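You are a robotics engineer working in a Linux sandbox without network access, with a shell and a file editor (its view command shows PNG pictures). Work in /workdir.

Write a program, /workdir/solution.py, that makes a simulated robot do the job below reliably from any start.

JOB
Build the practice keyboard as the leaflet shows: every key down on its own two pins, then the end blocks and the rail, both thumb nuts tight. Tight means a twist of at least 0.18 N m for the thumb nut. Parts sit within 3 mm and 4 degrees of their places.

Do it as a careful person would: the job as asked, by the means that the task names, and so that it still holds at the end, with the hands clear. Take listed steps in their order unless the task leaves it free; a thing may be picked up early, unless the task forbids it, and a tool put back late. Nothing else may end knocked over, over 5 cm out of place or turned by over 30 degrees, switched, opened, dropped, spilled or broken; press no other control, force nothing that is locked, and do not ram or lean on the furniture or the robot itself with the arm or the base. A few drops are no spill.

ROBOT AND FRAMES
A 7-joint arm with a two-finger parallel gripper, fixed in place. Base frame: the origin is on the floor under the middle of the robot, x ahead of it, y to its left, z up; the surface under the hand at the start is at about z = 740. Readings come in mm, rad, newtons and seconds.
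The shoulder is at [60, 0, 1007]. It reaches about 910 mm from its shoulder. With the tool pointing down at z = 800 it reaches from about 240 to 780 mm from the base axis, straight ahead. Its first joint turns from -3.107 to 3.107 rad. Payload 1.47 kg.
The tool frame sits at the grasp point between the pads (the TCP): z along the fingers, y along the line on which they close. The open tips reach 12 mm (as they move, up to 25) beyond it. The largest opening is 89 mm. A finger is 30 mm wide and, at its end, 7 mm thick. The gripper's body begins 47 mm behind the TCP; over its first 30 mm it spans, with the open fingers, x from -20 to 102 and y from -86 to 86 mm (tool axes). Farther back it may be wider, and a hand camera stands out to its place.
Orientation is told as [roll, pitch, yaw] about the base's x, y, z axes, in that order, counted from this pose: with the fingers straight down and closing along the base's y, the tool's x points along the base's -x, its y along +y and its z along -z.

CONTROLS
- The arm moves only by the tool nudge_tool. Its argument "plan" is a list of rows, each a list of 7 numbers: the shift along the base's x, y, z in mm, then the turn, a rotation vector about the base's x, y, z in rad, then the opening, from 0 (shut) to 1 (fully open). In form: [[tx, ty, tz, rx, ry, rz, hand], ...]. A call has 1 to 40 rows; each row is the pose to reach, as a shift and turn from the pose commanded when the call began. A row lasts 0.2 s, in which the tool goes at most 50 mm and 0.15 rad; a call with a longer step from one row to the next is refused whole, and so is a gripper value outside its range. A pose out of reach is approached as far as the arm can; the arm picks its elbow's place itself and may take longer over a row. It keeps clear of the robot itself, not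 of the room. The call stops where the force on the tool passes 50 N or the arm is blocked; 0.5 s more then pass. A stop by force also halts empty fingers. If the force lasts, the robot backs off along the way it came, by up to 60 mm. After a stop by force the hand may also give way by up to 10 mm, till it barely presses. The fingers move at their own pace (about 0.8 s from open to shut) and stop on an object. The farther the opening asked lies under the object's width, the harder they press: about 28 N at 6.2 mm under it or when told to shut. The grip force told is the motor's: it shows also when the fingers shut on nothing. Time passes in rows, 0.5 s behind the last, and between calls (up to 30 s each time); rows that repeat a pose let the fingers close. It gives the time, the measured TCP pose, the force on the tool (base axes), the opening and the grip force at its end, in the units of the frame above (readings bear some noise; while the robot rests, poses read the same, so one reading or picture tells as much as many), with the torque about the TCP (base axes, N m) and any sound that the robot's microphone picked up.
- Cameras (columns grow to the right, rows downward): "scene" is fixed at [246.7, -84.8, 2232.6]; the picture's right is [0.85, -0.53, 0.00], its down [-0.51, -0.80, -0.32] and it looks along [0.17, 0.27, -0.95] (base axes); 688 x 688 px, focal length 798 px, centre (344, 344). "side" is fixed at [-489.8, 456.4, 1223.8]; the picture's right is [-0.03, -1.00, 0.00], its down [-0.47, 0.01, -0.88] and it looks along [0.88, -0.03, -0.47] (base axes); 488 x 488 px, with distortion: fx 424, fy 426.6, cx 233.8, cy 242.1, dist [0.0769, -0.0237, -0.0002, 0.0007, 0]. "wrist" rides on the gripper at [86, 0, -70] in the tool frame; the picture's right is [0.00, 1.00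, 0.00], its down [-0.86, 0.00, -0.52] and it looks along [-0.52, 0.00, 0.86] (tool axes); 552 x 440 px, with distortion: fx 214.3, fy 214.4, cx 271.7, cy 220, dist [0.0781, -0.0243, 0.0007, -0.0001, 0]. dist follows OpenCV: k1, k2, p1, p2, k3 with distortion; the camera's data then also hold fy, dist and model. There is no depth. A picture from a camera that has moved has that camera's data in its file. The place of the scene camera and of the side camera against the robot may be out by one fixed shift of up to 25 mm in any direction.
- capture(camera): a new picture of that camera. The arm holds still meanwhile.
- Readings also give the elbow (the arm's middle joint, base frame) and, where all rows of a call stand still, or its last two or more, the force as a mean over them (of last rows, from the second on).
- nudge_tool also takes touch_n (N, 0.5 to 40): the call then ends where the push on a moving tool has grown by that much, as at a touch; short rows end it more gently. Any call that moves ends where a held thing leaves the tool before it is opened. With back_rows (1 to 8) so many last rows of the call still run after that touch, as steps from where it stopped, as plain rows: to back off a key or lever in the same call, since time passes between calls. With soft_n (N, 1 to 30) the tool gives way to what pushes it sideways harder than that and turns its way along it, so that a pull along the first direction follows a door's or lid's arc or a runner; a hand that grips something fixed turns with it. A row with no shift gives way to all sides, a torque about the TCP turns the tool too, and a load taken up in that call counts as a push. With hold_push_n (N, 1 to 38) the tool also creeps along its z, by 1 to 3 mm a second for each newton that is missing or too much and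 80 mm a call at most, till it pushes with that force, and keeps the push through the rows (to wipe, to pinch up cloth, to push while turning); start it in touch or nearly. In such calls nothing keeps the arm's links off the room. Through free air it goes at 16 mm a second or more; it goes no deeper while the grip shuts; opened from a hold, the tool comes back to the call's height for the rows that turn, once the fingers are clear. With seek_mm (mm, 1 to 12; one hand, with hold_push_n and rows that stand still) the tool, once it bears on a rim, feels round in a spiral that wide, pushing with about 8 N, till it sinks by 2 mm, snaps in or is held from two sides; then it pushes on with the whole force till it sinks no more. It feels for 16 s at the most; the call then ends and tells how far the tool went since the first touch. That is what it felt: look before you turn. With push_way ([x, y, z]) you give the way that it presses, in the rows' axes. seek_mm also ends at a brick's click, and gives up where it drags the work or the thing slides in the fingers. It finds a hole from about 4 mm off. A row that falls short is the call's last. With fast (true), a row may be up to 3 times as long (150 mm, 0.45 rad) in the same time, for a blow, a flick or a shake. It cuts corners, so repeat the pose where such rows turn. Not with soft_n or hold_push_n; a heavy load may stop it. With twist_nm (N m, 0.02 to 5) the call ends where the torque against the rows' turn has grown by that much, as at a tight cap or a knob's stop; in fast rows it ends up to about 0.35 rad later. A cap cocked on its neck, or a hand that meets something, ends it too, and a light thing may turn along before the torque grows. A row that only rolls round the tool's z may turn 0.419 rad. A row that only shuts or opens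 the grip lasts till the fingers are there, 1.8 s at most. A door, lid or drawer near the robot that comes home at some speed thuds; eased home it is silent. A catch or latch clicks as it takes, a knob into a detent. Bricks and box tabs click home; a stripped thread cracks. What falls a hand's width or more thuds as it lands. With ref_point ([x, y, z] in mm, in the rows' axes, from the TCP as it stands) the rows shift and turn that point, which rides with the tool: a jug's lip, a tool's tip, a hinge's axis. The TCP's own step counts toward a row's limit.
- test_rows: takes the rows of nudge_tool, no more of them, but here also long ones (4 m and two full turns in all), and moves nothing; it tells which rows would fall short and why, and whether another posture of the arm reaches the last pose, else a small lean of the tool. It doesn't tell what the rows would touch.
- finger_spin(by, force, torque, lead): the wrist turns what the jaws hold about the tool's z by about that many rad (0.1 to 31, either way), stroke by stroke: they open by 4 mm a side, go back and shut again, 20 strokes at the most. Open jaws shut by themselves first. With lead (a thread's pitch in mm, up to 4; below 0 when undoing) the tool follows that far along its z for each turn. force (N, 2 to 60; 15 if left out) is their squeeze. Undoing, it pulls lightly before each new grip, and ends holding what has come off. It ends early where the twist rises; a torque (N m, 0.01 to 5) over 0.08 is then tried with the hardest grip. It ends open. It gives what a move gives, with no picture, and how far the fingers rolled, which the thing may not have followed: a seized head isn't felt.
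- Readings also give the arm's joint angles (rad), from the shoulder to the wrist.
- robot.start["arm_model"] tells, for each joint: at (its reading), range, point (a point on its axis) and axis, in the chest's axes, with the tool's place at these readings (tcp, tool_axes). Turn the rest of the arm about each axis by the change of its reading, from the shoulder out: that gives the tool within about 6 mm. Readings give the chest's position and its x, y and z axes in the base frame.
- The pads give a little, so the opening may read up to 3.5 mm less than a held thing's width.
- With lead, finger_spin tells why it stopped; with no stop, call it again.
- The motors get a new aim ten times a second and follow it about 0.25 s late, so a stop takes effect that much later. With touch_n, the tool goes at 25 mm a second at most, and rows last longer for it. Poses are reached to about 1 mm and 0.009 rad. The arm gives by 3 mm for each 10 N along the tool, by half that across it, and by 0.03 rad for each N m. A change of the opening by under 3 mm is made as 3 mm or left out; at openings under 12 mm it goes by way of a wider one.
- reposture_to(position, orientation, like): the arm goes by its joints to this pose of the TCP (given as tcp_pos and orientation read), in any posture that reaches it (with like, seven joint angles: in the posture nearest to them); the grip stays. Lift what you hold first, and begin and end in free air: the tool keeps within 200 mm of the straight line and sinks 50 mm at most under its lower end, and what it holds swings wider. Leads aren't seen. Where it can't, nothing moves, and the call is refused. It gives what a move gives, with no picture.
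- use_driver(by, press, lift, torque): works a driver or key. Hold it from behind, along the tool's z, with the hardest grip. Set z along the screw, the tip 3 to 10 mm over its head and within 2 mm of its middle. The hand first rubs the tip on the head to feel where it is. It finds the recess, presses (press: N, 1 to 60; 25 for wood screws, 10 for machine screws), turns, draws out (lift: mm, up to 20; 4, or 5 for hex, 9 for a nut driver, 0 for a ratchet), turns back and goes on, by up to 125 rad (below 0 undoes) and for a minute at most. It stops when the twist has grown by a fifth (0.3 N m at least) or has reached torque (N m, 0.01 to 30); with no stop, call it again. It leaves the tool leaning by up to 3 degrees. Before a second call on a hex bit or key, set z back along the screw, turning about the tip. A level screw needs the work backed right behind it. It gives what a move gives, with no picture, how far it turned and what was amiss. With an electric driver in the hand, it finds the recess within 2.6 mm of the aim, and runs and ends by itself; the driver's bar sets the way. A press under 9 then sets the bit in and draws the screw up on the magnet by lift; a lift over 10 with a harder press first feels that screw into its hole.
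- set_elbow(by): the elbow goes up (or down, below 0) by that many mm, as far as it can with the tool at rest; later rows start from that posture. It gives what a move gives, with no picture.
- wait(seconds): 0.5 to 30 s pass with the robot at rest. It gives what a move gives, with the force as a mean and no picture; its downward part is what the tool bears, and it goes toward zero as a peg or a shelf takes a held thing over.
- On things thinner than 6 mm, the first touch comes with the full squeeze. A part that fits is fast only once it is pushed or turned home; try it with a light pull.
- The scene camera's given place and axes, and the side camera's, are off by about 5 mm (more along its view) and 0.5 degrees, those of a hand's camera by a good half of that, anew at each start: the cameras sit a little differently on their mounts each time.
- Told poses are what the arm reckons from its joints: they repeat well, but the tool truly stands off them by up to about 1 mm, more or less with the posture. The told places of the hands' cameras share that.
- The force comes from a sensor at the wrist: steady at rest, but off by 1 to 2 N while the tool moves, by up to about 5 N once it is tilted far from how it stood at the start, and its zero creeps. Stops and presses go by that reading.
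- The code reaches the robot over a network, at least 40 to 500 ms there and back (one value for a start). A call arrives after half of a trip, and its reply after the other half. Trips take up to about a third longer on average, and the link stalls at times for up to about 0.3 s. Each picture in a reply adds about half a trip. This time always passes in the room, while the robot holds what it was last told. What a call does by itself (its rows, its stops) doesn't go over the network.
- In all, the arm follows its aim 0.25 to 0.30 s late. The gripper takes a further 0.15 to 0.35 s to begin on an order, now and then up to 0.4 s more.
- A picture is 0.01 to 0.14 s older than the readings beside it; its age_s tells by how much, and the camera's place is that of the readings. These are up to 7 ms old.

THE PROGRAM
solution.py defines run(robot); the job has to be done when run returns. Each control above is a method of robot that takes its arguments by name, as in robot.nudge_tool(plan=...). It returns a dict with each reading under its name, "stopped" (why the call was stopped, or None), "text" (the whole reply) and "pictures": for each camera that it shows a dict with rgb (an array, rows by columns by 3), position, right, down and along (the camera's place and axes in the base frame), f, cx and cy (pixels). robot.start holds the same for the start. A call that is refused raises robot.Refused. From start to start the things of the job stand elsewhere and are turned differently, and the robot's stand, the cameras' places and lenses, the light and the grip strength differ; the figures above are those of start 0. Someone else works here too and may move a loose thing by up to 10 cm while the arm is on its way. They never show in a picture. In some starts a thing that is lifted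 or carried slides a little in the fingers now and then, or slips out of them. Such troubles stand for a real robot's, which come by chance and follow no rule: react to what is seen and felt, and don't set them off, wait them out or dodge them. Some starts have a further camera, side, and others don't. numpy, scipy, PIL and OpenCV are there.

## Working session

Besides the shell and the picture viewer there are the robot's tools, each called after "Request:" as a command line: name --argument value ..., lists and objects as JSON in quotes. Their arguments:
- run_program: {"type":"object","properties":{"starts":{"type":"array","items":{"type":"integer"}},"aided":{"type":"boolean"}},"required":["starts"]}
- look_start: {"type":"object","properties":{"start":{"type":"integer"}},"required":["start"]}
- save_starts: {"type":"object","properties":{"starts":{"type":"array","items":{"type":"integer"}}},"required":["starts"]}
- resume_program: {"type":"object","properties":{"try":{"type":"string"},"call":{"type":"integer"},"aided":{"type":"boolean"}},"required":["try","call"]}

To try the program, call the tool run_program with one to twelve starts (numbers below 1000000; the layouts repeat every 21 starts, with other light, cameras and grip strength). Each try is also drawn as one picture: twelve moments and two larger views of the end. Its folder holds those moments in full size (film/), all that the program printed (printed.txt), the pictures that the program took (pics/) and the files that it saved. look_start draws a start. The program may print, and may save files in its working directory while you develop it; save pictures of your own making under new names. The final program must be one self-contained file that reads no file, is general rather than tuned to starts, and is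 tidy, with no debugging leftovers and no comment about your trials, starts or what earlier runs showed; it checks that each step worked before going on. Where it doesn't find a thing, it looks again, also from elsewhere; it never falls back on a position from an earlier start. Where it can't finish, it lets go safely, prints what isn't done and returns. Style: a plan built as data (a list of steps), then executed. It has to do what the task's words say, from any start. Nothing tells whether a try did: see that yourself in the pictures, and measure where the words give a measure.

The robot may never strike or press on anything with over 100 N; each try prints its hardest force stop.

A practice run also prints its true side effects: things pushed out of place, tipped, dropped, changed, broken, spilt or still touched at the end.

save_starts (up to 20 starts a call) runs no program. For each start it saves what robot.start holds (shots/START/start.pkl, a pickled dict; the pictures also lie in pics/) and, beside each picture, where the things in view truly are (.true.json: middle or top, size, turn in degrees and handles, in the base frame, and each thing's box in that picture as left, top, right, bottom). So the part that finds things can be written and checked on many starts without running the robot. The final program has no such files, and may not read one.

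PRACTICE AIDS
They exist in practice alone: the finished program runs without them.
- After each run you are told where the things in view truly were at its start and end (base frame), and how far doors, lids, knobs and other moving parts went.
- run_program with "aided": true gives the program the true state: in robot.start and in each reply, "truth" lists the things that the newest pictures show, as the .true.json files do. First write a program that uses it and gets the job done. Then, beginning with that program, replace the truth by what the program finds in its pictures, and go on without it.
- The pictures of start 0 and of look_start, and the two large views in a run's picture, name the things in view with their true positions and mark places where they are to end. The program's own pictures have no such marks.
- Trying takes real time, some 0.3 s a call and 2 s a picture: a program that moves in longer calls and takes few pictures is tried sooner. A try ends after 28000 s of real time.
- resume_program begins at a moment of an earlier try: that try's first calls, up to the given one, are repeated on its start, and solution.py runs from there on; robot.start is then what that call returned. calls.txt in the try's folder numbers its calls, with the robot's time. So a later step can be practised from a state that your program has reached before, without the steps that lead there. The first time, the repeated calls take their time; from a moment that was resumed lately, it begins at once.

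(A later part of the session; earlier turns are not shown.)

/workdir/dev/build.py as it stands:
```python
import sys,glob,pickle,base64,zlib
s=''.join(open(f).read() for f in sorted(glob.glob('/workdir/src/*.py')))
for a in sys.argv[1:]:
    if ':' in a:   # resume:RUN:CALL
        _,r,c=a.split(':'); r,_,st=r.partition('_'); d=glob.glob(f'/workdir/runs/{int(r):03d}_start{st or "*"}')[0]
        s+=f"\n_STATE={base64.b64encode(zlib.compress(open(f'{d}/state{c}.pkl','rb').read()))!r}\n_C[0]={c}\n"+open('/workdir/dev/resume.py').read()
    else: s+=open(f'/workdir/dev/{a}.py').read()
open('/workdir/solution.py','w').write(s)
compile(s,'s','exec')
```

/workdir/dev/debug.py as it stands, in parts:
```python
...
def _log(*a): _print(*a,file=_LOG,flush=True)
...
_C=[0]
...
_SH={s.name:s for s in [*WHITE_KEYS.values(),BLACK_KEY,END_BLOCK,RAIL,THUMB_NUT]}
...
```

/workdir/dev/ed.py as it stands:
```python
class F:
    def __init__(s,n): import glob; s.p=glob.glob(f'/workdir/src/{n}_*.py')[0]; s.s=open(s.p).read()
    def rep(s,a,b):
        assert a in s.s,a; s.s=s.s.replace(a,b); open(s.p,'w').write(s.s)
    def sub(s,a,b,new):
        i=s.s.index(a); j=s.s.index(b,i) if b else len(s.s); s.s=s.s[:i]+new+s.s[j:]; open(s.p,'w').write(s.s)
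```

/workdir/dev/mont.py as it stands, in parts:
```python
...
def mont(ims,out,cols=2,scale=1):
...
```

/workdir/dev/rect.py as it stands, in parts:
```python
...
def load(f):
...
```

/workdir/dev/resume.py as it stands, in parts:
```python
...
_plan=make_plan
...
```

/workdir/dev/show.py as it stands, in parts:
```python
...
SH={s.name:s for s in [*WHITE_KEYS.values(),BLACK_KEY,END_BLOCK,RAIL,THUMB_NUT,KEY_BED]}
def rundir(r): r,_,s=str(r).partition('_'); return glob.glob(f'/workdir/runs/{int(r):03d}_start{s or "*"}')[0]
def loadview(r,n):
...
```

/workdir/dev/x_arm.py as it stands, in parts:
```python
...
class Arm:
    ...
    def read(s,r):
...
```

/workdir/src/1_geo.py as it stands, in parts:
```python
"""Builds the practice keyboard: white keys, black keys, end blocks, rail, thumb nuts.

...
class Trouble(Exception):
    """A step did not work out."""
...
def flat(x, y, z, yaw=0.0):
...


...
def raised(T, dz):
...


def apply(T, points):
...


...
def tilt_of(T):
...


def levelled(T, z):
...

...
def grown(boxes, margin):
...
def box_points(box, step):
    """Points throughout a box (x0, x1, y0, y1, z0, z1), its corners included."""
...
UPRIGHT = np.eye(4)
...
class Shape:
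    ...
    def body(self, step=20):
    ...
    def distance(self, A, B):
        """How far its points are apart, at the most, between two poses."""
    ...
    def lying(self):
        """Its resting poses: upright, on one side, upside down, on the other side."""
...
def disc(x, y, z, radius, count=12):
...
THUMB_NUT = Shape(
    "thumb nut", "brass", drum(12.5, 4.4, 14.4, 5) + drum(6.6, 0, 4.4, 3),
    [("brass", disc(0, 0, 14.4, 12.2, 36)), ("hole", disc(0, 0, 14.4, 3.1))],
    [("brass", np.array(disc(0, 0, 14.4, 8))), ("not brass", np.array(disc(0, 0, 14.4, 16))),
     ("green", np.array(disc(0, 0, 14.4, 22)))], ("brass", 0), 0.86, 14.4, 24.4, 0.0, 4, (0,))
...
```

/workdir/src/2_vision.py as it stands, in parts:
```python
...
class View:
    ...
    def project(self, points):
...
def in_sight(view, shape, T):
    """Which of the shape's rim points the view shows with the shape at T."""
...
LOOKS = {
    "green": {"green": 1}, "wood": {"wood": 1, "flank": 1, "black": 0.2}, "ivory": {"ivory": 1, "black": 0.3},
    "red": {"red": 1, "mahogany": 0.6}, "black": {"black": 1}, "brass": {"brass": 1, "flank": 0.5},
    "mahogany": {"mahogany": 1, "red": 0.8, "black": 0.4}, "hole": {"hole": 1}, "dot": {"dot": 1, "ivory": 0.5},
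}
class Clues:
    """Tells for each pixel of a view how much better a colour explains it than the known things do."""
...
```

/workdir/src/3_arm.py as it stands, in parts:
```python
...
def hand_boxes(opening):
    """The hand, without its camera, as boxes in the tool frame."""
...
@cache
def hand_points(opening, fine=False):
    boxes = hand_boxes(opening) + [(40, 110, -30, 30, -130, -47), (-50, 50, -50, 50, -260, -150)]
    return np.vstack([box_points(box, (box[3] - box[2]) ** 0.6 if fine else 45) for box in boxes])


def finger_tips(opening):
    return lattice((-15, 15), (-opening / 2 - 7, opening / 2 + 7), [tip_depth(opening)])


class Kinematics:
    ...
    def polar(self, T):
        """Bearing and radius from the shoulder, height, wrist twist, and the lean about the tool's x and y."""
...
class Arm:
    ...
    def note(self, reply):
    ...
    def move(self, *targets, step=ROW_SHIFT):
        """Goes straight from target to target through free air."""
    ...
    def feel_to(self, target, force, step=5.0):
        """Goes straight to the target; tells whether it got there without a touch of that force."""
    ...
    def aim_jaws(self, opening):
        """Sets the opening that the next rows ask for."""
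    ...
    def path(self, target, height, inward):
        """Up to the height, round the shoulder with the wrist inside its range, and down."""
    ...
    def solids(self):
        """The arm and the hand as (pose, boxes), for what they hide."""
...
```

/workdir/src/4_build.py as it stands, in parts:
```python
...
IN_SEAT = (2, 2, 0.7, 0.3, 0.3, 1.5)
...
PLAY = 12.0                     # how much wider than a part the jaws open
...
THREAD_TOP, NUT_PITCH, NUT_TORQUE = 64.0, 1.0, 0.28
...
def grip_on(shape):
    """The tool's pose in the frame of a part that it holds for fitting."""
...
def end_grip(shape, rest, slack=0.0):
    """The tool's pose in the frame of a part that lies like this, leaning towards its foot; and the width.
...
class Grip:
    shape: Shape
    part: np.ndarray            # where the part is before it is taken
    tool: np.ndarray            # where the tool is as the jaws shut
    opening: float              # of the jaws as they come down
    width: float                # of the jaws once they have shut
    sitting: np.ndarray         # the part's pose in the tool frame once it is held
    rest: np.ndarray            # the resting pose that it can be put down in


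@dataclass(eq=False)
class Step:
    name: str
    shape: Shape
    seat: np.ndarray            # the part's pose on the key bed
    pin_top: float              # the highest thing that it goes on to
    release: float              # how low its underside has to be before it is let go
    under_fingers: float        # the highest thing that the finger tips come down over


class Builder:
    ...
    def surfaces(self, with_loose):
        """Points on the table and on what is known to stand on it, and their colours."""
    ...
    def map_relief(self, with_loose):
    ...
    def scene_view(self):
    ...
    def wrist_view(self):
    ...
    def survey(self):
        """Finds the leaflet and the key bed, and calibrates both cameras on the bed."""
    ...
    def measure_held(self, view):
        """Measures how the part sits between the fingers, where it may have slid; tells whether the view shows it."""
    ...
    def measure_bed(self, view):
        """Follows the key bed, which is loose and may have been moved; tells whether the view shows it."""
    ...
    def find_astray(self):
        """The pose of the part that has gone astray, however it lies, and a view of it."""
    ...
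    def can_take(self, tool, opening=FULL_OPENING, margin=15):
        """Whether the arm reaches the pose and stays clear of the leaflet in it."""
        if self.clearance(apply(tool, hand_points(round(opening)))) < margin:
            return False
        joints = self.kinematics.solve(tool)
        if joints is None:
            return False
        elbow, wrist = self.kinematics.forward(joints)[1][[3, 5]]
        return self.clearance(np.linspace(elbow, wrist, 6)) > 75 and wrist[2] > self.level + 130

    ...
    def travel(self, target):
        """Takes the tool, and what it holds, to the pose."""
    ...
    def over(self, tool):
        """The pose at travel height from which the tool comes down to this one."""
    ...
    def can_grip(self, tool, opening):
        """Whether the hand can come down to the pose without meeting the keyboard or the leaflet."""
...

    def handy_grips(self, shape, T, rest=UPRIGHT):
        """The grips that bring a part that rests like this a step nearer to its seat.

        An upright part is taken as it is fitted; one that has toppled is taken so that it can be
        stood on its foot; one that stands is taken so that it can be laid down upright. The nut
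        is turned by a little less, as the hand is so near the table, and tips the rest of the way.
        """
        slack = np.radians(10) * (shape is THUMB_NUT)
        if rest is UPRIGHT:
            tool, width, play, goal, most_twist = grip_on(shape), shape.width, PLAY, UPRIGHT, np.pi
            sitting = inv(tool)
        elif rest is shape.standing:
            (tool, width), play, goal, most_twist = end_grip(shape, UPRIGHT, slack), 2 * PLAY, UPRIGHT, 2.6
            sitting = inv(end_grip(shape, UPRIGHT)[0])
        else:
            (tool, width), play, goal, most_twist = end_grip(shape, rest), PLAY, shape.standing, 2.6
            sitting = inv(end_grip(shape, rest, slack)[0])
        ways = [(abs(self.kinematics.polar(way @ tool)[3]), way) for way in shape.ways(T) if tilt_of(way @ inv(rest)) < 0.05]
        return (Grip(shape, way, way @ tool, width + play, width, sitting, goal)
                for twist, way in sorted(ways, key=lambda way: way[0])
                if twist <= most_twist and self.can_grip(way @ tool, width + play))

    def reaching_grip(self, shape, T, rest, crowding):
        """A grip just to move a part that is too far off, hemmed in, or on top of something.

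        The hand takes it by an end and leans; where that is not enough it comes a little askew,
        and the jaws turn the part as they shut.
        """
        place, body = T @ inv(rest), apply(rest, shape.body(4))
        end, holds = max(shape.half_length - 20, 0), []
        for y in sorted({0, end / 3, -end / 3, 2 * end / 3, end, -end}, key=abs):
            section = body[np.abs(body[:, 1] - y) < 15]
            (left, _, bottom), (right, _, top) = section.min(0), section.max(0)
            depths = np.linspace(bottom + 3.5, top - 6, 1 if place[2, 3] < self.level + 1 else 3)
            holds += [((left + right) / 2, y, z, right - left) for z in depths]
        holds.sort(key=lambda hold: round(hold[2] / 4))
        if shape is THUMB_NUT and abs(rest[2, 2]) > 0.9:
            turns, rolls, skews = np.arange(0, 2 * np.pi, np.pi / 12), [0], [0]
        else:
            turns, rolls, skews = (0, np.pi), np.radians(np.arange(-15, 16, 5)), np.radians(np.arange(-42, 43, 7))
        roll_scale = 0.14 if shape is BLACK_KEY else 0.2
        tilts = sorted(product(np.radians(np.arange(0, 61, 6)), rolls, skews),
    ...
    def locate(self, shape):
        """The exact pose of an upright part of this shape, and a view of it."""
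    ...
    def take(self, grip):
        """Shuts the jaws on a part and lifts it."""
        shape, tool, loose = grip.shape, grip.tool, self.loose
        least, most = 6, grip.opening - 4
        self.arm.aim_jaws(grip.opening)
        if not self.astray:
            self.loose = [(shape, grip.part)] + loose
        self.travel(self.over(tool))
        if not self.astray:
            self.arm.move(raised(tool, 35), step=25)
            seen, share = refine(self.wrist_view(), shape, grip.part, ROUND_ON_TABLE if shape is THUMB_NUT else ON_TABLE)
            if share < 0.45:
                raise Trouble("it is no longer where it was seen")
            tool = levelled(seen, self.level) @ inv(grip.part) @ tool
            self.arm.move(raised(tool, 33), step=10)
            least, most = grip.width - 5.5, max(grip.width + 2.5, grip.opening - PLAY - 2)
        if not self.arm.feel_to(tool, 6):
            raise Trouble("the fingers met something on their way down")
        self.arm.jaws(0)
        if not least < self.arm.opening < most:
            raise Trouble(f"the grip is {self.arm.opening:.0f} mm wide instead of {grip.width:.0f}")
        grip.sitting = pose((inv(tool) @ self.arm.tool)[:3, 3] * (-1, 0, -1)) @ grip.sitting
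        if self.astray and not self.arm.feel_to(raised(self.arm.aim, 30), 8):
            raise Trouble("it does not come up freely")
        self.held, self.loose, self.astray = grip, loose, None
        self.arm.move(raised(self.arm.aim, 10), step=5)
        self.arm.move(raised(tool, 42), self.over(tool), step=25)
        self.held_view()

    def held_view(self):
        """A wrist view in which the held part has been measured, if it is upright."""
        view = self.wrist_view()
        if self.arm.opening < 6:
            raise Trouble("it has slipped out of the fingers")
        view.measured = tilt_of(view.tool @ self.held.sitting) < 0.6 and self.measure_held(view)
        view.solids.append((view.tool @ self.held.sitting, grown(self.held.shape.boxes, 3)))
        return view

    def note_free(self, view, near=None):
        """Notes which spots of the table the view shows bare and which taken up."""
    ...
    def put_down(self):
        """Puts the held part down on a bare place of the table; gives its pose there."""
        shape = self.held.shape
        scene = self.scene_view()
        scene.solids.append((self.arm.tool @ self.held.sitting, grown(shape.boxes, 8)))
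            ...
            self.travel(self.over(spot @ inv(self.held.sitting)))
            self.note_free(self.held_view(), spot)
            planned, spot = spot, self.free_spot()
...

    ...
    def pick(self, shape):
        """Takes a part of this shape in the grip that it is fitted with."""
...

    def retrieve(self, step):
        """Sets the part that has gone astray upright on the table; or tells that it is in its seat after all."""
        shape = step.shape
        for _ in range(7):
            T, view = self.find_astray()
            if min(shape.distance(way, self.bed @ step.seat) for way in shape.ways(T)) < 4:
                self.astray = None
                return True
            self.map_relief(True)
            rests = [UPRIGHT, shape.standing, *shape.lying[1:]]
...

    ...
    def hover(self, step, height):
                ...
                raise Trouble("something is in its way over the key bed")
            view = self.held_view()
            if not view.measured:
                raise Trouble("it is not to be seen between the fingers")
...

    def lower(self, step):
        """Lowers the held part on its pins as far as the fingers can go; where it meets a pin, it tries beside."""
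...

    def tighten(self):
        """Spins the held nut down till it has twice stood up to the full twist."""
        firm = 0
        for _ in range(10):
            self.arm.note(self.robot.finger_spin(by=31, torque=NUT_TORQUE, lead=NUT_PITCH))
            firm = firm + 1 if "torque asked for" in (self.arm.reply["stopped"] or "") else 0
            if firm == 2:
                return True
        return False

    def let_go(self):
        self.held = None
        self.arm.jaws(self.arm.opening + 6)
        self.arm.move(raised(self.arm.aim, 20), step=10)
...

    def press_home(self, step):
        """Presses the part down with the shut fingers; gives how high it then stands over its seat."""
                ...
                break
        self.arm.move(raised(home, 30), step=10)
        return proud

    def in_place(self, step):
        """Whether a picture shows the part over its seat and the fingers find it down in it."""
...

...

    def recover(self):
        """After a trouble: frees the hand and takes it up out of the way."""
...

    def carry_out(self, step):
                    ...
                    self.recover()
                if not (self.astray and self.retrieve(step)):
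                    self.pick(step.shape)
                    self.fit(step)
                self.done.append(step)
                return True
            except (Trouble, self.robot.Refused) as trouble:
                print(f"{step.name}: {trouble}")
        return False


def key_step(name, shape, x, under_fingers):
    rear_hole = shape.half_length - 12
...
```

```bash
cd /workdir && cat > /tmp/e.py <<'E'
import sys; sys.path.insert(0,'/workdir/dev')
from ed import F
a=F(3)
a.sub('@cache\ndef hand_points','def finger_tips','''@cache
def hand_points(opening, fine=False):
    """Points throughout the hand and its camera; the fine ones also ring the wrist joint, which may be on any side."""
    boxes = hand_boxes(opening) + [(40, 110, -30, 30, -130, -47), (-50, 50, -50, 50, -260, -150)]
    points = [box_points(box, (box[3] - box[2]) ** 0.6 if fine else 45) for box in boxes]
    return np.vstack(points + [disc(0, 0, -245, radius, 48) for radius in (80, 100, 120) if fine])


''')
b=F(4)
b.rep(" > 75 and wrist[2] > self.level + 130"," > 75")
b.rep('''    rest: np.ndarray            # the resting pose that it can be put down in
''','''    rest: np.ndarray            # the resting pose that it can be put down in
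    traced: bool = False        # whether the camera follows the part's edges in the hand
''')
b.rep("end, holds = max(shape.half_length - 20, 0), []","end, holds = max(body[:, 1].max() - 20, 0), []")
b.rep("depths = np.linspace(bottom + 3.5, top - 6,","depths = np.linspace(max(bottom + 3.5, top - 28), top - 6,")
b.rep('''        shape, tool, loose = grip.shape, grip.tool, self.loose
        least, most = 6, grip.opening - 4
        self.arm.aim_jaws(grip.opening)
        if not self.astray:
            self.loose = [(shape, grip.part)] + loose
        self.travel(self.over(tool))
        if not self.astray:
''','''        shape, tool, loose = grip.shape, grip.tool, self.loose
        least, most, grip.traced = 6, grip.opening - 4, not self.astray
        self.arm.aim_jaws(grip.opening)
        if grip.traced:
            self.loose = [(shape, grip.part)] + loose
        self.travel(self.over(tool))
        if grip.traced:
''')
b.rep('''        """A wrist view in which the held part has been measured, if it is upright."""
''','''        """A wrist view, and whether the held part could be measured in it."""
''')
b.rep("view.measured = tilt_of(view.tool @ self.held.sitting) < 0.6 and self.measure_held(view)","measured = self.held.traced and self.measure_held(view)")
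b.rep('''grown(self.held.shape.boxes, 3)))
        return view
''','''grown(self.held.shape.boxes, 3)))
        return view, measured
''')
b.rep("self.note_free(self.held_view(), spot)","self.note_free(self.held_view()[0], spot)")
b.rep('''            view = self.held_view()
            if not view.measured:''','''            view, measured = self.held_view()
            if not measured:''')
b.rep('''    def retrieve(self, step):
        """Sets the part that has gone astray upright on the table; or tells that it is in its seat after all."""
        shape = step.shape
        for _ in range(7):
            T, view = self.find_astray()
            if min(shape.distance(way, self.bed @ step.seat) for way in shape.ways(T)) < 4:
                self.astray = None
                return True
''','''    def retrieve(self, step):
        """Sets the part that has gone astray upright on the table; or tells that it is on its pins after all."""
        shape = step.shape
        for _ in range(7):
            T, view = self.find_astray()
            proud = np.clip((T - self.bed @ step.seat)[2, 3], 0, step.release - step.seat[2, 3] + 4)
            if step.doubts < 3 and min(shape.distance(way, raised(self.bed @ step.seat, proud)) for way in shape.ways(T)) < 4:
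                return True
''')
b.rep('''    under_fingers: float        # the highest thing that the finger tips come down over
''','''    under_fingers: float        # the highest thing that the finger tips come down over
    doubts: int = 0             # how often it was not found down in its seat
''')
b.sub('    def tighten(self):','    def let_go','''    def tighten(self):
        """Spins the nut between the jaws down till it has twice stood up to the full twist."""
        firm = 0
        for _ in range(10):
            self.arm.note(self.robot.finger_spin(by=31, torque=NUT_TORQUE, lead=NUT_PITCH))
            firm = firm + 1 if "torque asked for" in (self.arm.reply["stopped"] or "") else 0
            if firm == 2:
                return
        raise Trouble("it does not get tight")

''')
b.rep('''    def let_go(self):
        self.held = None
''','''    def let_go(self):
''')
b.sub('    def in_place(self','    def recover','''    def seen_in_place(self, step):
        view = self.wrist_view()
        view.solids.append((self.bed @ step.seat, grown(step.shape.boxes, 1)))
        if not self.measure_bed(view):
            return False
        view.solids.pop()
        seat = self.bed @ step.seat
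        T, share = refine(view, step.shape, seat, IN_SEAT)
        holes = [(0, y, 0) for y in step.shape.holes]
        return share > 0.5 and norm((apply(T, holes) - apply(seat, holes))[:, :2], axis=1).max() < 2.5

    def fit(self, step):
        self.lower(step)
        self.held, self.astray = None, (step.shape, self.bed @ step.seat)
        if step.shape is THUMB_NUT:
            self.tighten()
        self.let_go()
        if not self.seen_in_place(step):
            raise Trouble("it is not seen in its seat")

    def resume_tightening(self, step):
        """Takes up a nut again that is on its stud."""
        tool = self.bed @ step.seat @ grip_on(THUMB_NUT)
        tool[2, 3] += max((self.astray[1] - self.bed @ step.seat)[2, 3], 0)
        self.arm.aim_jaws(THUMB_NUT.width + PLAY)
        self.travel(self.over(tool))
        if not self.arm.feel_to(tool, 6):
            raise Trouble("the fingers met something on their way down")
        self.tighten()
        self.let_go()

''')
b.rep('''                if not (self.astray and self.retrieve(step)):
                    self.pick(step.shape)
                    self.fit(step)
                self.done.append(step)
''','''                if not (self.astray and self.retrieve(step)):
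                    self.pick(step.shape)
                    self.fit(step)
                elif step.shape is THUMB_NUT:
                    self.resume_tightening(step)
                if abs(self.press_home(step)) > 2.6:
                    step.doubts += 1
                    raise Trouble("it is not felt down in its seat")
                self.astray = None
                self.done.append(step)
''')
b.rep('''        self.arm.move(raised(home, 30), step=10)
        return proud''','''        self.arm.move(raised(home, 30), step=10)
        return proud''')
p='/workdir/dev/debug.py'; s=open(p).read()
s+='''
_ph=Builder.press_home
def _ph2(self,step):
    p=_ph(self,step); _log('   seat',step.name,*_SEAT,round(p,1)); return p
Builder.press_home=_ph2
_SEAT=[0,0]; _rf=refine
def refine(view,shape,T,spread,*a):
    R,share=_rf(view,shape,T,spread,*a)
    if spread is IN_SEAT: h=[(0,y,0) for y in shape.holes]; _SEAT[:]=round(norm((apply(R,h)-apply(T,h))[:,:2],axis=1).max(),2),round(share,2)
    return R,share
'''
open(p,'w').write(s)
E
python3 /tmp/e.py; cat > dev/x_topple.py <<'E'

_JOBS=[('C',2),('thumb nut',2),('black key',1),('end block',3),('E',1),('black key',2),('end block',2)]
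def run(robot):
    B=Builder(robot); B.survey(); plan=_plan()
    for name,k in _JOBS:
        shape=_SH[name]; step=next(s for s in plan if s.shape is shape); _log('== step',name,k,'call',_C[0],'t',B.arm.reply['clock'])
        try:
            B.astray=None; B.map_relief(False); T,view=B.locate(shape); sl=np.radians(10)*(shape is THUMB_NUT)
            tool,w=end_grip(shape,UPRIGHT)
            for again in range(2):
                ways=[W for W in shape.ways(T) if tilt_of(W)<.1 and abs(B.kinematics.polar(W@tool)[3])<2.7 and B.can_grip(W@tool,w+12)]
                if ways: break
                B.loose.insert(0,(shape,T)); B.pick(shape); B.held.rest=UPRIGHT; hg=B.handy_grips
                B.handy_grips=lambda s,T,r=UPRIGHT: iter([1] if abs(B.kinematics.polar(T@tool)[3])<2.5 and B.can_grip(T@tool,w+12) else [])
                T=B.put_down(); del B.handy_grips
            T=min(ways,key=lambda W:abs(abs(B.kinematics.polar(W@tool)[3])-1)); B.astray=shape,T
            B.take(Grip(shape,T,T@tool,w+12,w,inv(end_grip(shape,UPRIGHT,sl)[0]),shape.standing))
            t2,w2=end_grip(shape,shape.lying[k],sl)
            B.handy_grips=lambda s,T,r=UPRIGHT: iter([1] if abs(B.kinematics.polar(T@t2)[3])<2.6 and B.can_grip(T@t2,w2+24) else [])
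            T=B.put_down(); del B.handy_grips; B.scene_view(); B.wrist_view()
            B.take(Grip(shape,T,T@t2,w2+24,w2,inv(end_grip(shape,shape.lying[k])[0]),shape.lying[k])); _log('      NOTE grip',B.arm.opening)
            T=B.put_down(); _log('      NOTE put',np.round(T[:3,3]-(0,0,B.level)).tolist(),'up',np.round(T[2,:3],2).tolist(),'yaw',round(float(np.degrees(np.arctan2(T[1,1],T[0,1])))))
            B.astray=shape,levelled(T,B.level)@flat(30,20,0,0.7)
            B.retrieve(step)
        except Trouble as e:
            B.__dict__.pop('handy_grips',None); _log('NOTE failed',e)
            try: B.recover()
            except Trouble: pass
E
ls runs/014_start17/state*.pkl | head -30 | xargs -n1 basename | tr '\n' ' '; python3 dev/build.py debug resume:14_17:17 x_topple
```

```text
state124.pkl state150.pkl state17.pkl state174.pkl state198.pkl state245.pkl state270.pkl state296.pkl state320.pkl state344.pkl state368.pkl state397.pkl state43.pkl state435.pkl state461.pkl state487.pkl state67.pkl state98.pkl 
```

Request:
resume_program --try "014_start17" --call 17

```text
start 17: the program ran to its end; ended at 1039 s after 371 calls; force stops 0; side effects: none; picture: runs/015_start17/film.png
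truly, at the start (base frame, mm): key bed middle [260.0, -421.0, 776.0], turned -132.0 degrees; red dot piano key middle [404.0, -165.0, 750.0], turned 135.0 degrees; orange dot piano key middle [83.0, -623.0, 750.0], turned -32.0 degrees; yellow dot piano key middle [-7.0, -489.0, 750.0], turned -48.0 degrees; green dot piano key middle [626.0, -368.0, 750.0], turned 122.0 degrees; blue dot piano key middle [460.0, -16.0, 750.0], turned 118.0 degrees; purple dot piano key middle [11.0, -538.0, 750.0], turned -47.0 degrees; pink dot piano key middle [452.0, -196.0, 750.0], turned 140.0 degrees; wide red dot piano key middle [153.0, -699.0, 750.0], turned -46.0 degrees; black piano key middle [331.0, -160.0, 755.0], turned -64.0 degrees; black piano key middle [470.0, -328.0, 755.0], turned 174.0 degrees; black piano key middle [-23.0, -443.0, 755.0], turned -41.0 degrees; black piano key middle [132.0, -660.0, 755.0], turned -50.0 degrees; black piano key middle [60.0, -553.0, 755.0], turned -42.0 degrees; end block middle [655.0, -101.0, 755.0], turned -8.0 degrees; end block middle [-82.0, -698.0, 755.0], turned -136.0 degrees
truly, at the end (base frame, mm): key bed middle [260.0, -421.0, 776.0], turned -132.0 degrees; red dot piano key middle [534.0, -374.0, 753.0], turned 74.0 degrees; orange dot piano key middle [83.0, -623.0, 750.0], turned -32.0 degrees; yellow dot piano key middle [352.0, -332.0, 769.0], turned -150.0 degrees; green dot piano key middle [627.0, -369.0, 750.0], turned 123.0 degrees; blue dot piano key middle [460.0, -16.0, 750.0], turned 118.0 degrees; purple dot piano key middle [11.0, -538.0, 750.0], turned -47.0 degrees; pink dot piano key middle [452.0, -196.0, 750.0], turned 140.0 degrees; wide red dot piano key middle [153.0, -699.0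, 750.0], turned -46.0 degrees; black piano key middle [331.0, -160.0, 755.0], turned -64.0 degrees; black piano key middle [565.0, -282.0, 768.0], turned 75.0 degrees; black piano key middle [-23.0, -443.0, 755.0], turned -41.0 degrees; black piano key middle [132.0, -660.0, 755.0], turned -50.0 degrees; black piano key middle [-136.0, -535.0, 755.0], turned -30.0 degrees; end block middle [551.0, -163.0, 755.0], turned 148.0 degrees; end block middle [-72.0, -537.0, 835.0], turned -130.0 degrees
```

```bash
cd /workdir && grep -E "== step|NOTE|TROUBLE|reposture|  ! " runs/015_start17/log.txt | cut -c1-200 | sed 's/      //' | head -120
```

```text
! 40.4 call 17 ['run']  ['taken'] [ 286.7 -430.9  859.3] [-0.1, 0.0, 0.0] 88.8
== step C 2 call 17 t 40.4
NOTE take for rest [4] [-0.59, 371.17, 770.21, -1.37, -0.0, 0.79] 12.8
reposture [0.5, -1.0, -1.5, 2.6, -0.4, 0.8, -1.4] [-1.0, -0.1, -0.0, 2.5, 0.9, 1.1, -2.3]
TROUBLE ('no free way was found',) 69.4 call 29
NOTE failed no free way was found
TROUBLE ('no free way was found',) 80.8 call 33
== step thumb nut 2 call 33 t 80.8
NOTE take for rest [4] [-1.51, 382.33, 769.31, -0.99, -0.0, 1.08] 24.7
! 124.1 call 48 ['feel_to', 'put_down'] stopped in row 19: touch [] [640.   92.7 770.9] [-0.2, 0.2, -0.5] 25.6
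NOTE take for rest [2] [0.12, 554.76, 769.36, 2.57, -0.0, -0.31] 24.7
NOTE grip 24.0
reposture [1.0, 0.8, -1.1, 2.6, -0.4, -1.1, 0.8] [0.1, -0.1, -0.1, 3.0, -0.1, -0.9, 0.0]
! 172.3 call 67 ['feel_to', 'put_down'] stopped in row 17: touch [] [578.6  69.8 771.9] [0.2, -0.3, 0.4] 24.0
NOTE put [592.0, 72.0, 14.0] up [-0.0, 0.0, -1.0] yaw -170
reposture [-0.3, 0.9, 0.7, 1.2, 2.7, -1.1, -0.7] [0.0, 0.2, 0.0, 2.0, 0.2, 0.8, 2.1]
NOTE found 15 thumb nut 2.91 [590.0, 72.0, -2.0] up [0.03, -0.09, 1.0] yaw 8 s 6
== step black key 1 call 79 t 201.7
! 247.4 call 98 ['feel_to', 'put_down'] stopped in row 20: touch [] [ 527.4 -197.6  779.5] [-0.1, -0.4, 0.1] 12.0
NOTE take for rest [4] [-0.32, 539.73, 770.2, 2.3, -0.0, 0.79] 12.1
TROUBLE ('no free way was found',) 270.4 call 108
NOTE failed no free way was found
TROUBLE ('no free way was found',) 283.7 call 113
== step end block 3 call 113 t 283.7
NOTE take for rest [4] [-0.25, 607.16, 770.04, -1.68, -0.0, 0.79] 29.6
reposture [-1.0, 1.0, 0.9, 1.3, 0.1, 1.3, -1.9] [-0.5, 0.7, 0.0, 1.2, 0.7, 1.5, -2.1]
! 344.8 call 134 ['feel_to', 'put_down'] stopped in row 21: touch [] [577.8 -91.5 887.2] [-0.6, -0.2, 0.0] 30.0
NOTE take for rest [3] [-0.18, 503.84, 888.27, 2.26, 0.0, -0.79] 31.0
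NOTE grip 30.8
reposture [1.4, -0.4, -1.6, 2.5, 0.9, 0.3, -1.9] [-0.3, -0.0, 0.0, 2.4, 1.3, 0.6, -2.0]
reposture [1.7, 0.4, -2.1, 1.8, 0.3, 1.6, -0.3] [-0.2, -0.2, 0.0, 1.8, -0.0, 1.5, 0.0]
reposture [1.8, 0.3, -2.2, 1.8, 0.3, 1.5, -0.2] [-0.2, -0.2, 0.0, 1.8, -0.0, 1.5, 0.0]
reposture [1.9, 0.3, -2.2, 1.8, 0.2, 1.5, -0.2] [-0.2, -0.2, 0.0, 1.8, -0.0, 1.5, 0.0]
reposture [1.5, 0.5, -2.0, 1.8, 0.4, 1.6, -0.4] [-0.2, -0.2, 0.0, 1.8, -0.0, 1.5, 0.0]
! 429.2 call 168 ['feel_to', 'put_down'] stopped in row 19: touch [] [523.4 -70.9 770.6] [-0.3, -0.1, 0.4] 30.8
NOTE put [573.0, -95.0, 15.0] up [1.0, 0.0, -0.0] yaw -10
reposture [1.0, 0.4, -1.2, 2.1, 0.4, 0.8, -2.5] [-0.1, 0.2, -0.0, 2.1, -0.2, 0.8, -2.1]
NOTE found 41 end block 1.82 [578.0, -65.0, 15.0] up [1.0, 0.01, 0.08] yaw 170 s 7
NOTE take for rest [3] [-0.16, 516.46, 767.09, -3.12, -0.0, 0.0] 31.0
! 504.9 call 194 ['feel_to', 'put_down'] stopped in row 20: touch [] [589.6 -81.1 767.1] [-1.3, -0.2, 0.7] 30.8
NOTE found 48 end block 1.92 [586.0, -65.0, 14.0] up [0.99, 0.0, 0.1] yaw 170 s 7
NOTE take for rest [3] [-0.15, 523.97, 767.09, -3.12, -0.0, 0.0] 31.0
! 575.0 call 218 ['feel_to', 'put_down'] stopped in row 20: touch [] [589.7 -81.2 767. ] [-0.2, -0.1, -0.2] 30.8
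NOTE found 55 end block 1.92 [579.0, -95.0, 16.0] up [1.0, 0.0, 0.03] yaw -10 s 7
NOTE take for rest [4] [-0.15, 473.62, 769.99, 0.03, -0.0, 0.79] 31.0
reposture [0.2, 0.0, -0.3, 2.4, -3.0, 0.0, 3.1] [-0.1, -0.0, 0.0, 2.8, 0.1, -0.4, -0.1]
TROUBLE ('no free way was found',) 639.4 call 240
NOTE failed no free way was found
! 654.9 call 247 ['feel_to', 'put_down'] stopped in row 18: touch [] [626.3 -59.8 890.2] [-0.7, -0.2, -0.1] 30.8
== step E 1 call 249 t 658.9
NOTE take for rest [4] [-1.62, 456.83, 770.21, 0.78, -0.0, 0.79] 12.8
reposture [-0.1, 0.6, -2.0, 1.8, 0.6, 1.7, 0.3] [-1.6, -0.2, -0.0, 1.8, -0.0, 1.5, 0.8]
TROUBLE ('no free way was found',) 706.3 call 264
NOTE failed no free way was found
! 725.4 call 271 ['feel_to', 'put_down'] stopped in row 20: touch [] [ 485.7 -312.6  888.5] [-0.9, 0.4, 0.6] 12.8
== step black key 2 call 273 t 729.6
NOTE take for rest [4] [-1.52, 523.23, 770.2, 0.78, -0.0, 0.79] 12.1
reposture [0.2, 0.5, -2.1, 1.8, 0.4, 1.6, 0.4] [-1.5, -0.2, -0.0, 1.8, -0.0, 1.5, 0.8]
! 781.0 call 291 ['feel_to', 'put_down'] stopped in row 20: touch [] [-141.2 -555.6  849.5] [-0.8, 0.1, 0.6] 12.0
NOTE take for rest [2] [-1.86, 571.69, 848.74, -2.03, -0.0, -0.79] 12.1
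NOTE grip 12.0
! 824.0 call 308 ['feel_to', 'put_down'] stopped in row 18: touch [] [-115.7 -500.5  782.9] [-0.8, 0.0, -0.1] 12.0
NOTE put [-136.0, -536.0, 31.0] up [-0.0, 0.0, -1.0] yaw 60
reposture [-2.5, 0.8, 1.0, 1.5, -0.7, 1.3, -0.3] [-1.8, 0.5, -0.0, 1.5, -0.1, 1.2, -0.7]
NOTE found 79 black key 1.77 [-136.0, -535.0, 32.0] up [0.0, -0.0, -1.0] yaw 60 s 6
NOTE take for rest [4] [-1.91, 529.32, 779.4, 0.19, -0.0, 0.79] 12.1
reposture [-0.9, 0.4, -0.9, 2.1, 2.8, -0.0, -2.4] [-2.0, 0.1, -0.0, 2.3, -2.0, 0.1, 2.1]
! 898.4 call 335 ['feel_to', 'put_down'] stopped in row 19: touch [] [-139.4 -555.6  850.6] [-0.5, -0.2, 0.2] 12.0
NOTE take for rest [0] [-1.85, 570.8, 848.74, -2.03, -0.0, -0.79] 12.1
! 940.7 call 350 ['feel_to', 'put_down'] stopped in row 18: touch [] [-115.  -500.6  773. ] [-0.4, -0.3, 0.3] 12.0
reposture [-2.6, 0.8, 0.8, 1.4, -0.5, 1.3, 1.0] [-2.0, 0.6, 0.0, 1.3, 0.1, 1.3, 0.7]
NOTE found 89 black key 1.47 [-135.0, -535.0, -0.0] up [0.03, 0.01, 1.0] yaw 60 s 7
== step end block 2 call 362 t 967.2
NOTE take for rest [4] [-1.83, 684.86, 770.04, -1.03, -0.0, 0.79] 29.6
TROUBLE ('no free way was found',) 1017.6 call 379
NOTE failed no free way was found
! 1035.3 call 386 ['feel_to', 'put_down'] stopped in row 21: touch [] [ -60.4 -546.   885.8] [-1.0, -0.1, -0.1] 30.0
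```

View /workdir/runs/015_start17/film.png

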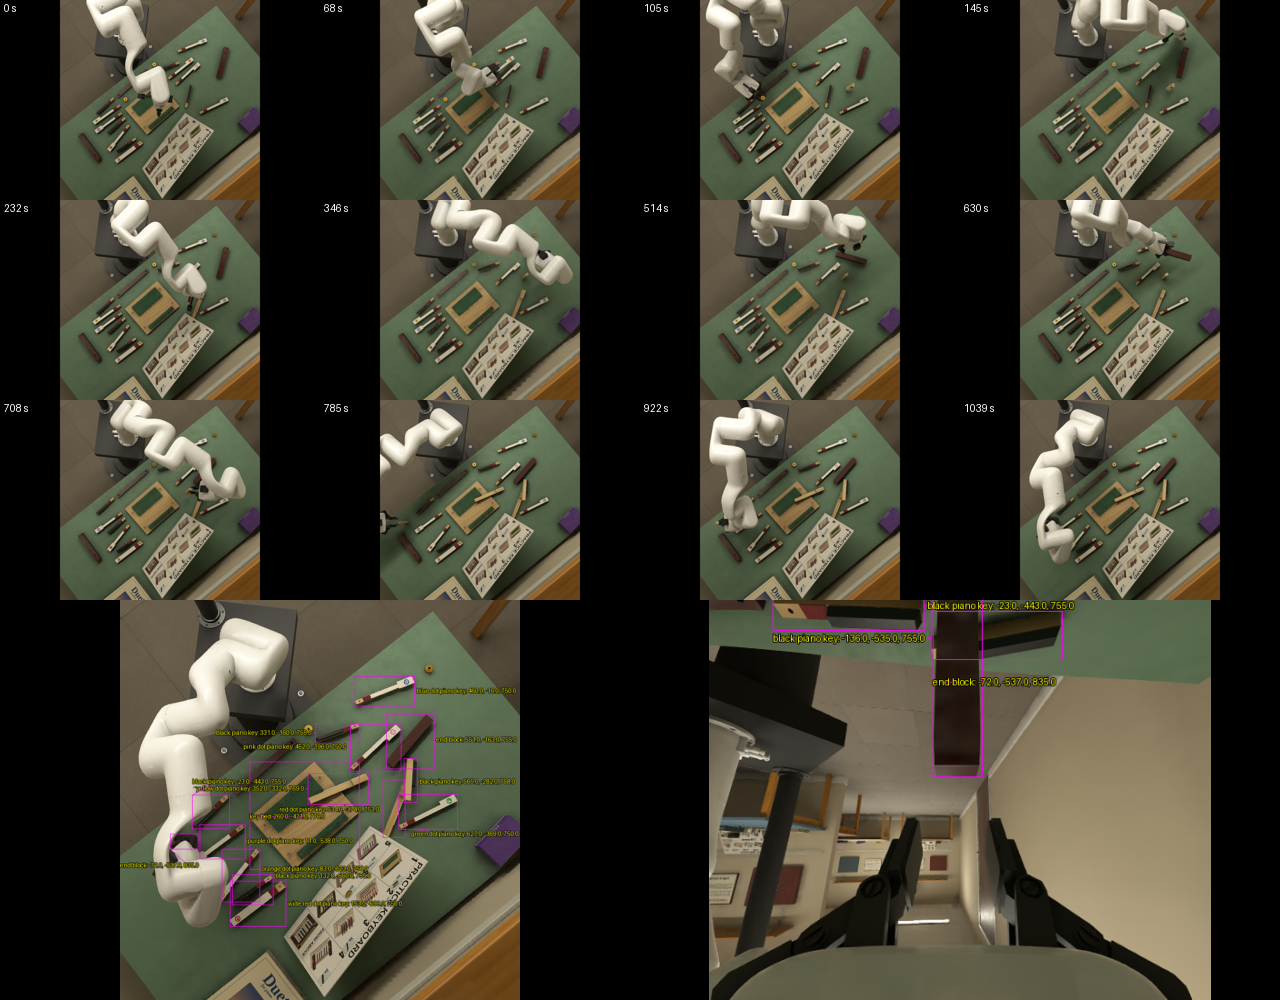

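```bash
cd /workdir && awk '/NOTE grip 30.8/,/NOTE put/' runs/015_start17/log.txt | cut -c1-170; cat > dev/find.py <<'E'
import sys; sys.path.insert(0,'/workdir/dev')
from show import *
class St: pass
def loadfind(r,n):
    d=pickle.load(open(f'{rundir(r)}/f{int(n):03d}.pkl','rb')); B=Builder.__new__(Builder)
    for k in('bed','table','leaflet','level'): setattr(B,k,d[k])
    B.loose=[(SH[s],T) for s,T in d['loose']]; B.done=[]
    for s,T in d['done']: st=St(); st.shape=SH[s]; st.seat=T; B.done.append(st)
    d['vs']=[loadview(r,k) for k in d['views']]; d['B']=B; known=B.surfaces(True); d['clues']=[Clues(v,*known) for v in d['vs']]; d['S']=SH[d['shape']]
    return d
def crop(d,T,half=None,size=400,kinds=('rgb',),outline=True):
    S=d['S']; out=[]
    for kind in kinds:
      for c in d['clues']:
        v=c.view; uv=v.project(apply(T,S.body(3))); m=(uv.min(0)+uv.max(0))/2; h=half or max(np.ptp(uv,axis=0).max()/2+12,22); s=size/2/h
        M=np.array([[s,0,size/2-s*m[0]],[0,s,size/2-s*m[1]]])
        if kind=='rgb': src=np.clip(255*(v.image/255)**0.7,0,255).astype(np.uint8)[:,:,::-1]
        else: src=cv2.applyColorMap(np.clip(128+50*c.gain[list(LOOKS).index(kind)],0,255).astype(np.uint8),cv2.COLORMAP_JET)
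        im=cv2.warpAffine(src,M,(size,size),flags=cv2.INTER_CUBIC)
        if outline:
            for p in v.project(apply(T,S.rim[in_sight(v,S,T)])): cv2.circle(im,tuple(np.round((M@np.r_[p,1])*8).astype(int)),7,(255,255,0),-1,cv2.LINE_AA,3)
        out.append(im)
    return out
E
cat > /tmp/a.py <<'E'
import sys; sys.path.insert(0,'/workdir/dev')
from find import *
d=loadfind('15',15); e=loadfind('15',41)
mont(crop(d,d['T'],kinds=('rgb','brass'),size=330,outline=False)+crop(e,e['T'],kinds=('rgb','mahogany'),size=330,outline=False),'/workdir/pics/m.png',4)
E
python3 /tmp/a.py
```

```text
      NOTE grip 30.8
    view 38 put_down t 365.6 call 146
      reposture [1.4, -0.4, -1.6, 2.5, 0.9, 0.3, -1.9] [-0.3, -0.0, 0.0, 2.4, 1.3, 0.6, -2.0]
       -> [-0.0, -0.0, -0.2, 2.4, 1.3, 0.6, -2.0]
      travel 4 [-0.09, 484.52, 873.97, -0.79, -0.0, 0.79] dq [0.2, 0.0, -0.3, -0.0, 0.0, 0.0, -0.0]
    view 39 held_view t 381.2 call 151
      reposture [1.7, 0.4, -2.1, 1.8, 0.3, 1.6, -0.3] [-0.2, -0.2, 0.0, 1.8, -0.0, 1.5, 0.0]
       -> [1.7, 0.4, -2.1, 1.8, 0.3, 1.6, -0.3]
      reposture [1.8, 0.3, -2.2, 1.8, 0.3, 1.5, -0.2] [-0.2, -0.2, 0.0, 1.8, -0.0, 1.5, 0.0]
       -> [1.8, 0.3, -2.2, 1.8, 0.3, 1.5, -0.2]
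      travel 7 [-0.15, 468.14, 873.97, 0.02, -0.0, 0.79] dq [1.6, 0.2, -1.5, -0.4, 2.5, 0.6, -2.2]
    view 40 held_view t 401.7 call 159
      reposture [1.9, 0.3, -2.2, 1.8, 0.2, 1.5, -0.2] [-0.2, -0.2, 0.0, 1.8, -0.0, 1.5, 0.0]
       -> [1.9, 0.3, -2.2, 1.8, 0.2, 1.5, -0.2]
      reposture [1.5, 0.5, -2.0, 1.8, 0.4, 1.6, -0.4] [-0.2, -0.2, 0.0, 1.8, -0.0, 1.5, 0.0]
       -> [1.5, 0.5, -2.0, 1.8, 0.4, 1.6, -0.4]
      travel 7 [-0.15, 468.14, 873.97, 0.02, -0.0, 0.79] dq [1.7, 0.4, -1.6, -0.3, 2.2, 0.7, -1.8]
      ! 429.2 call 168 ['feel_to', 'put_down'] stopped in row 19: touch [] [523.4 -70.9 770.6] [-0.3, -0.1, 0.4] 30.8
      NOTE put [573.0, -95.0, 15.0] up [1.0, 0.0, -0.0] yaw -10
```

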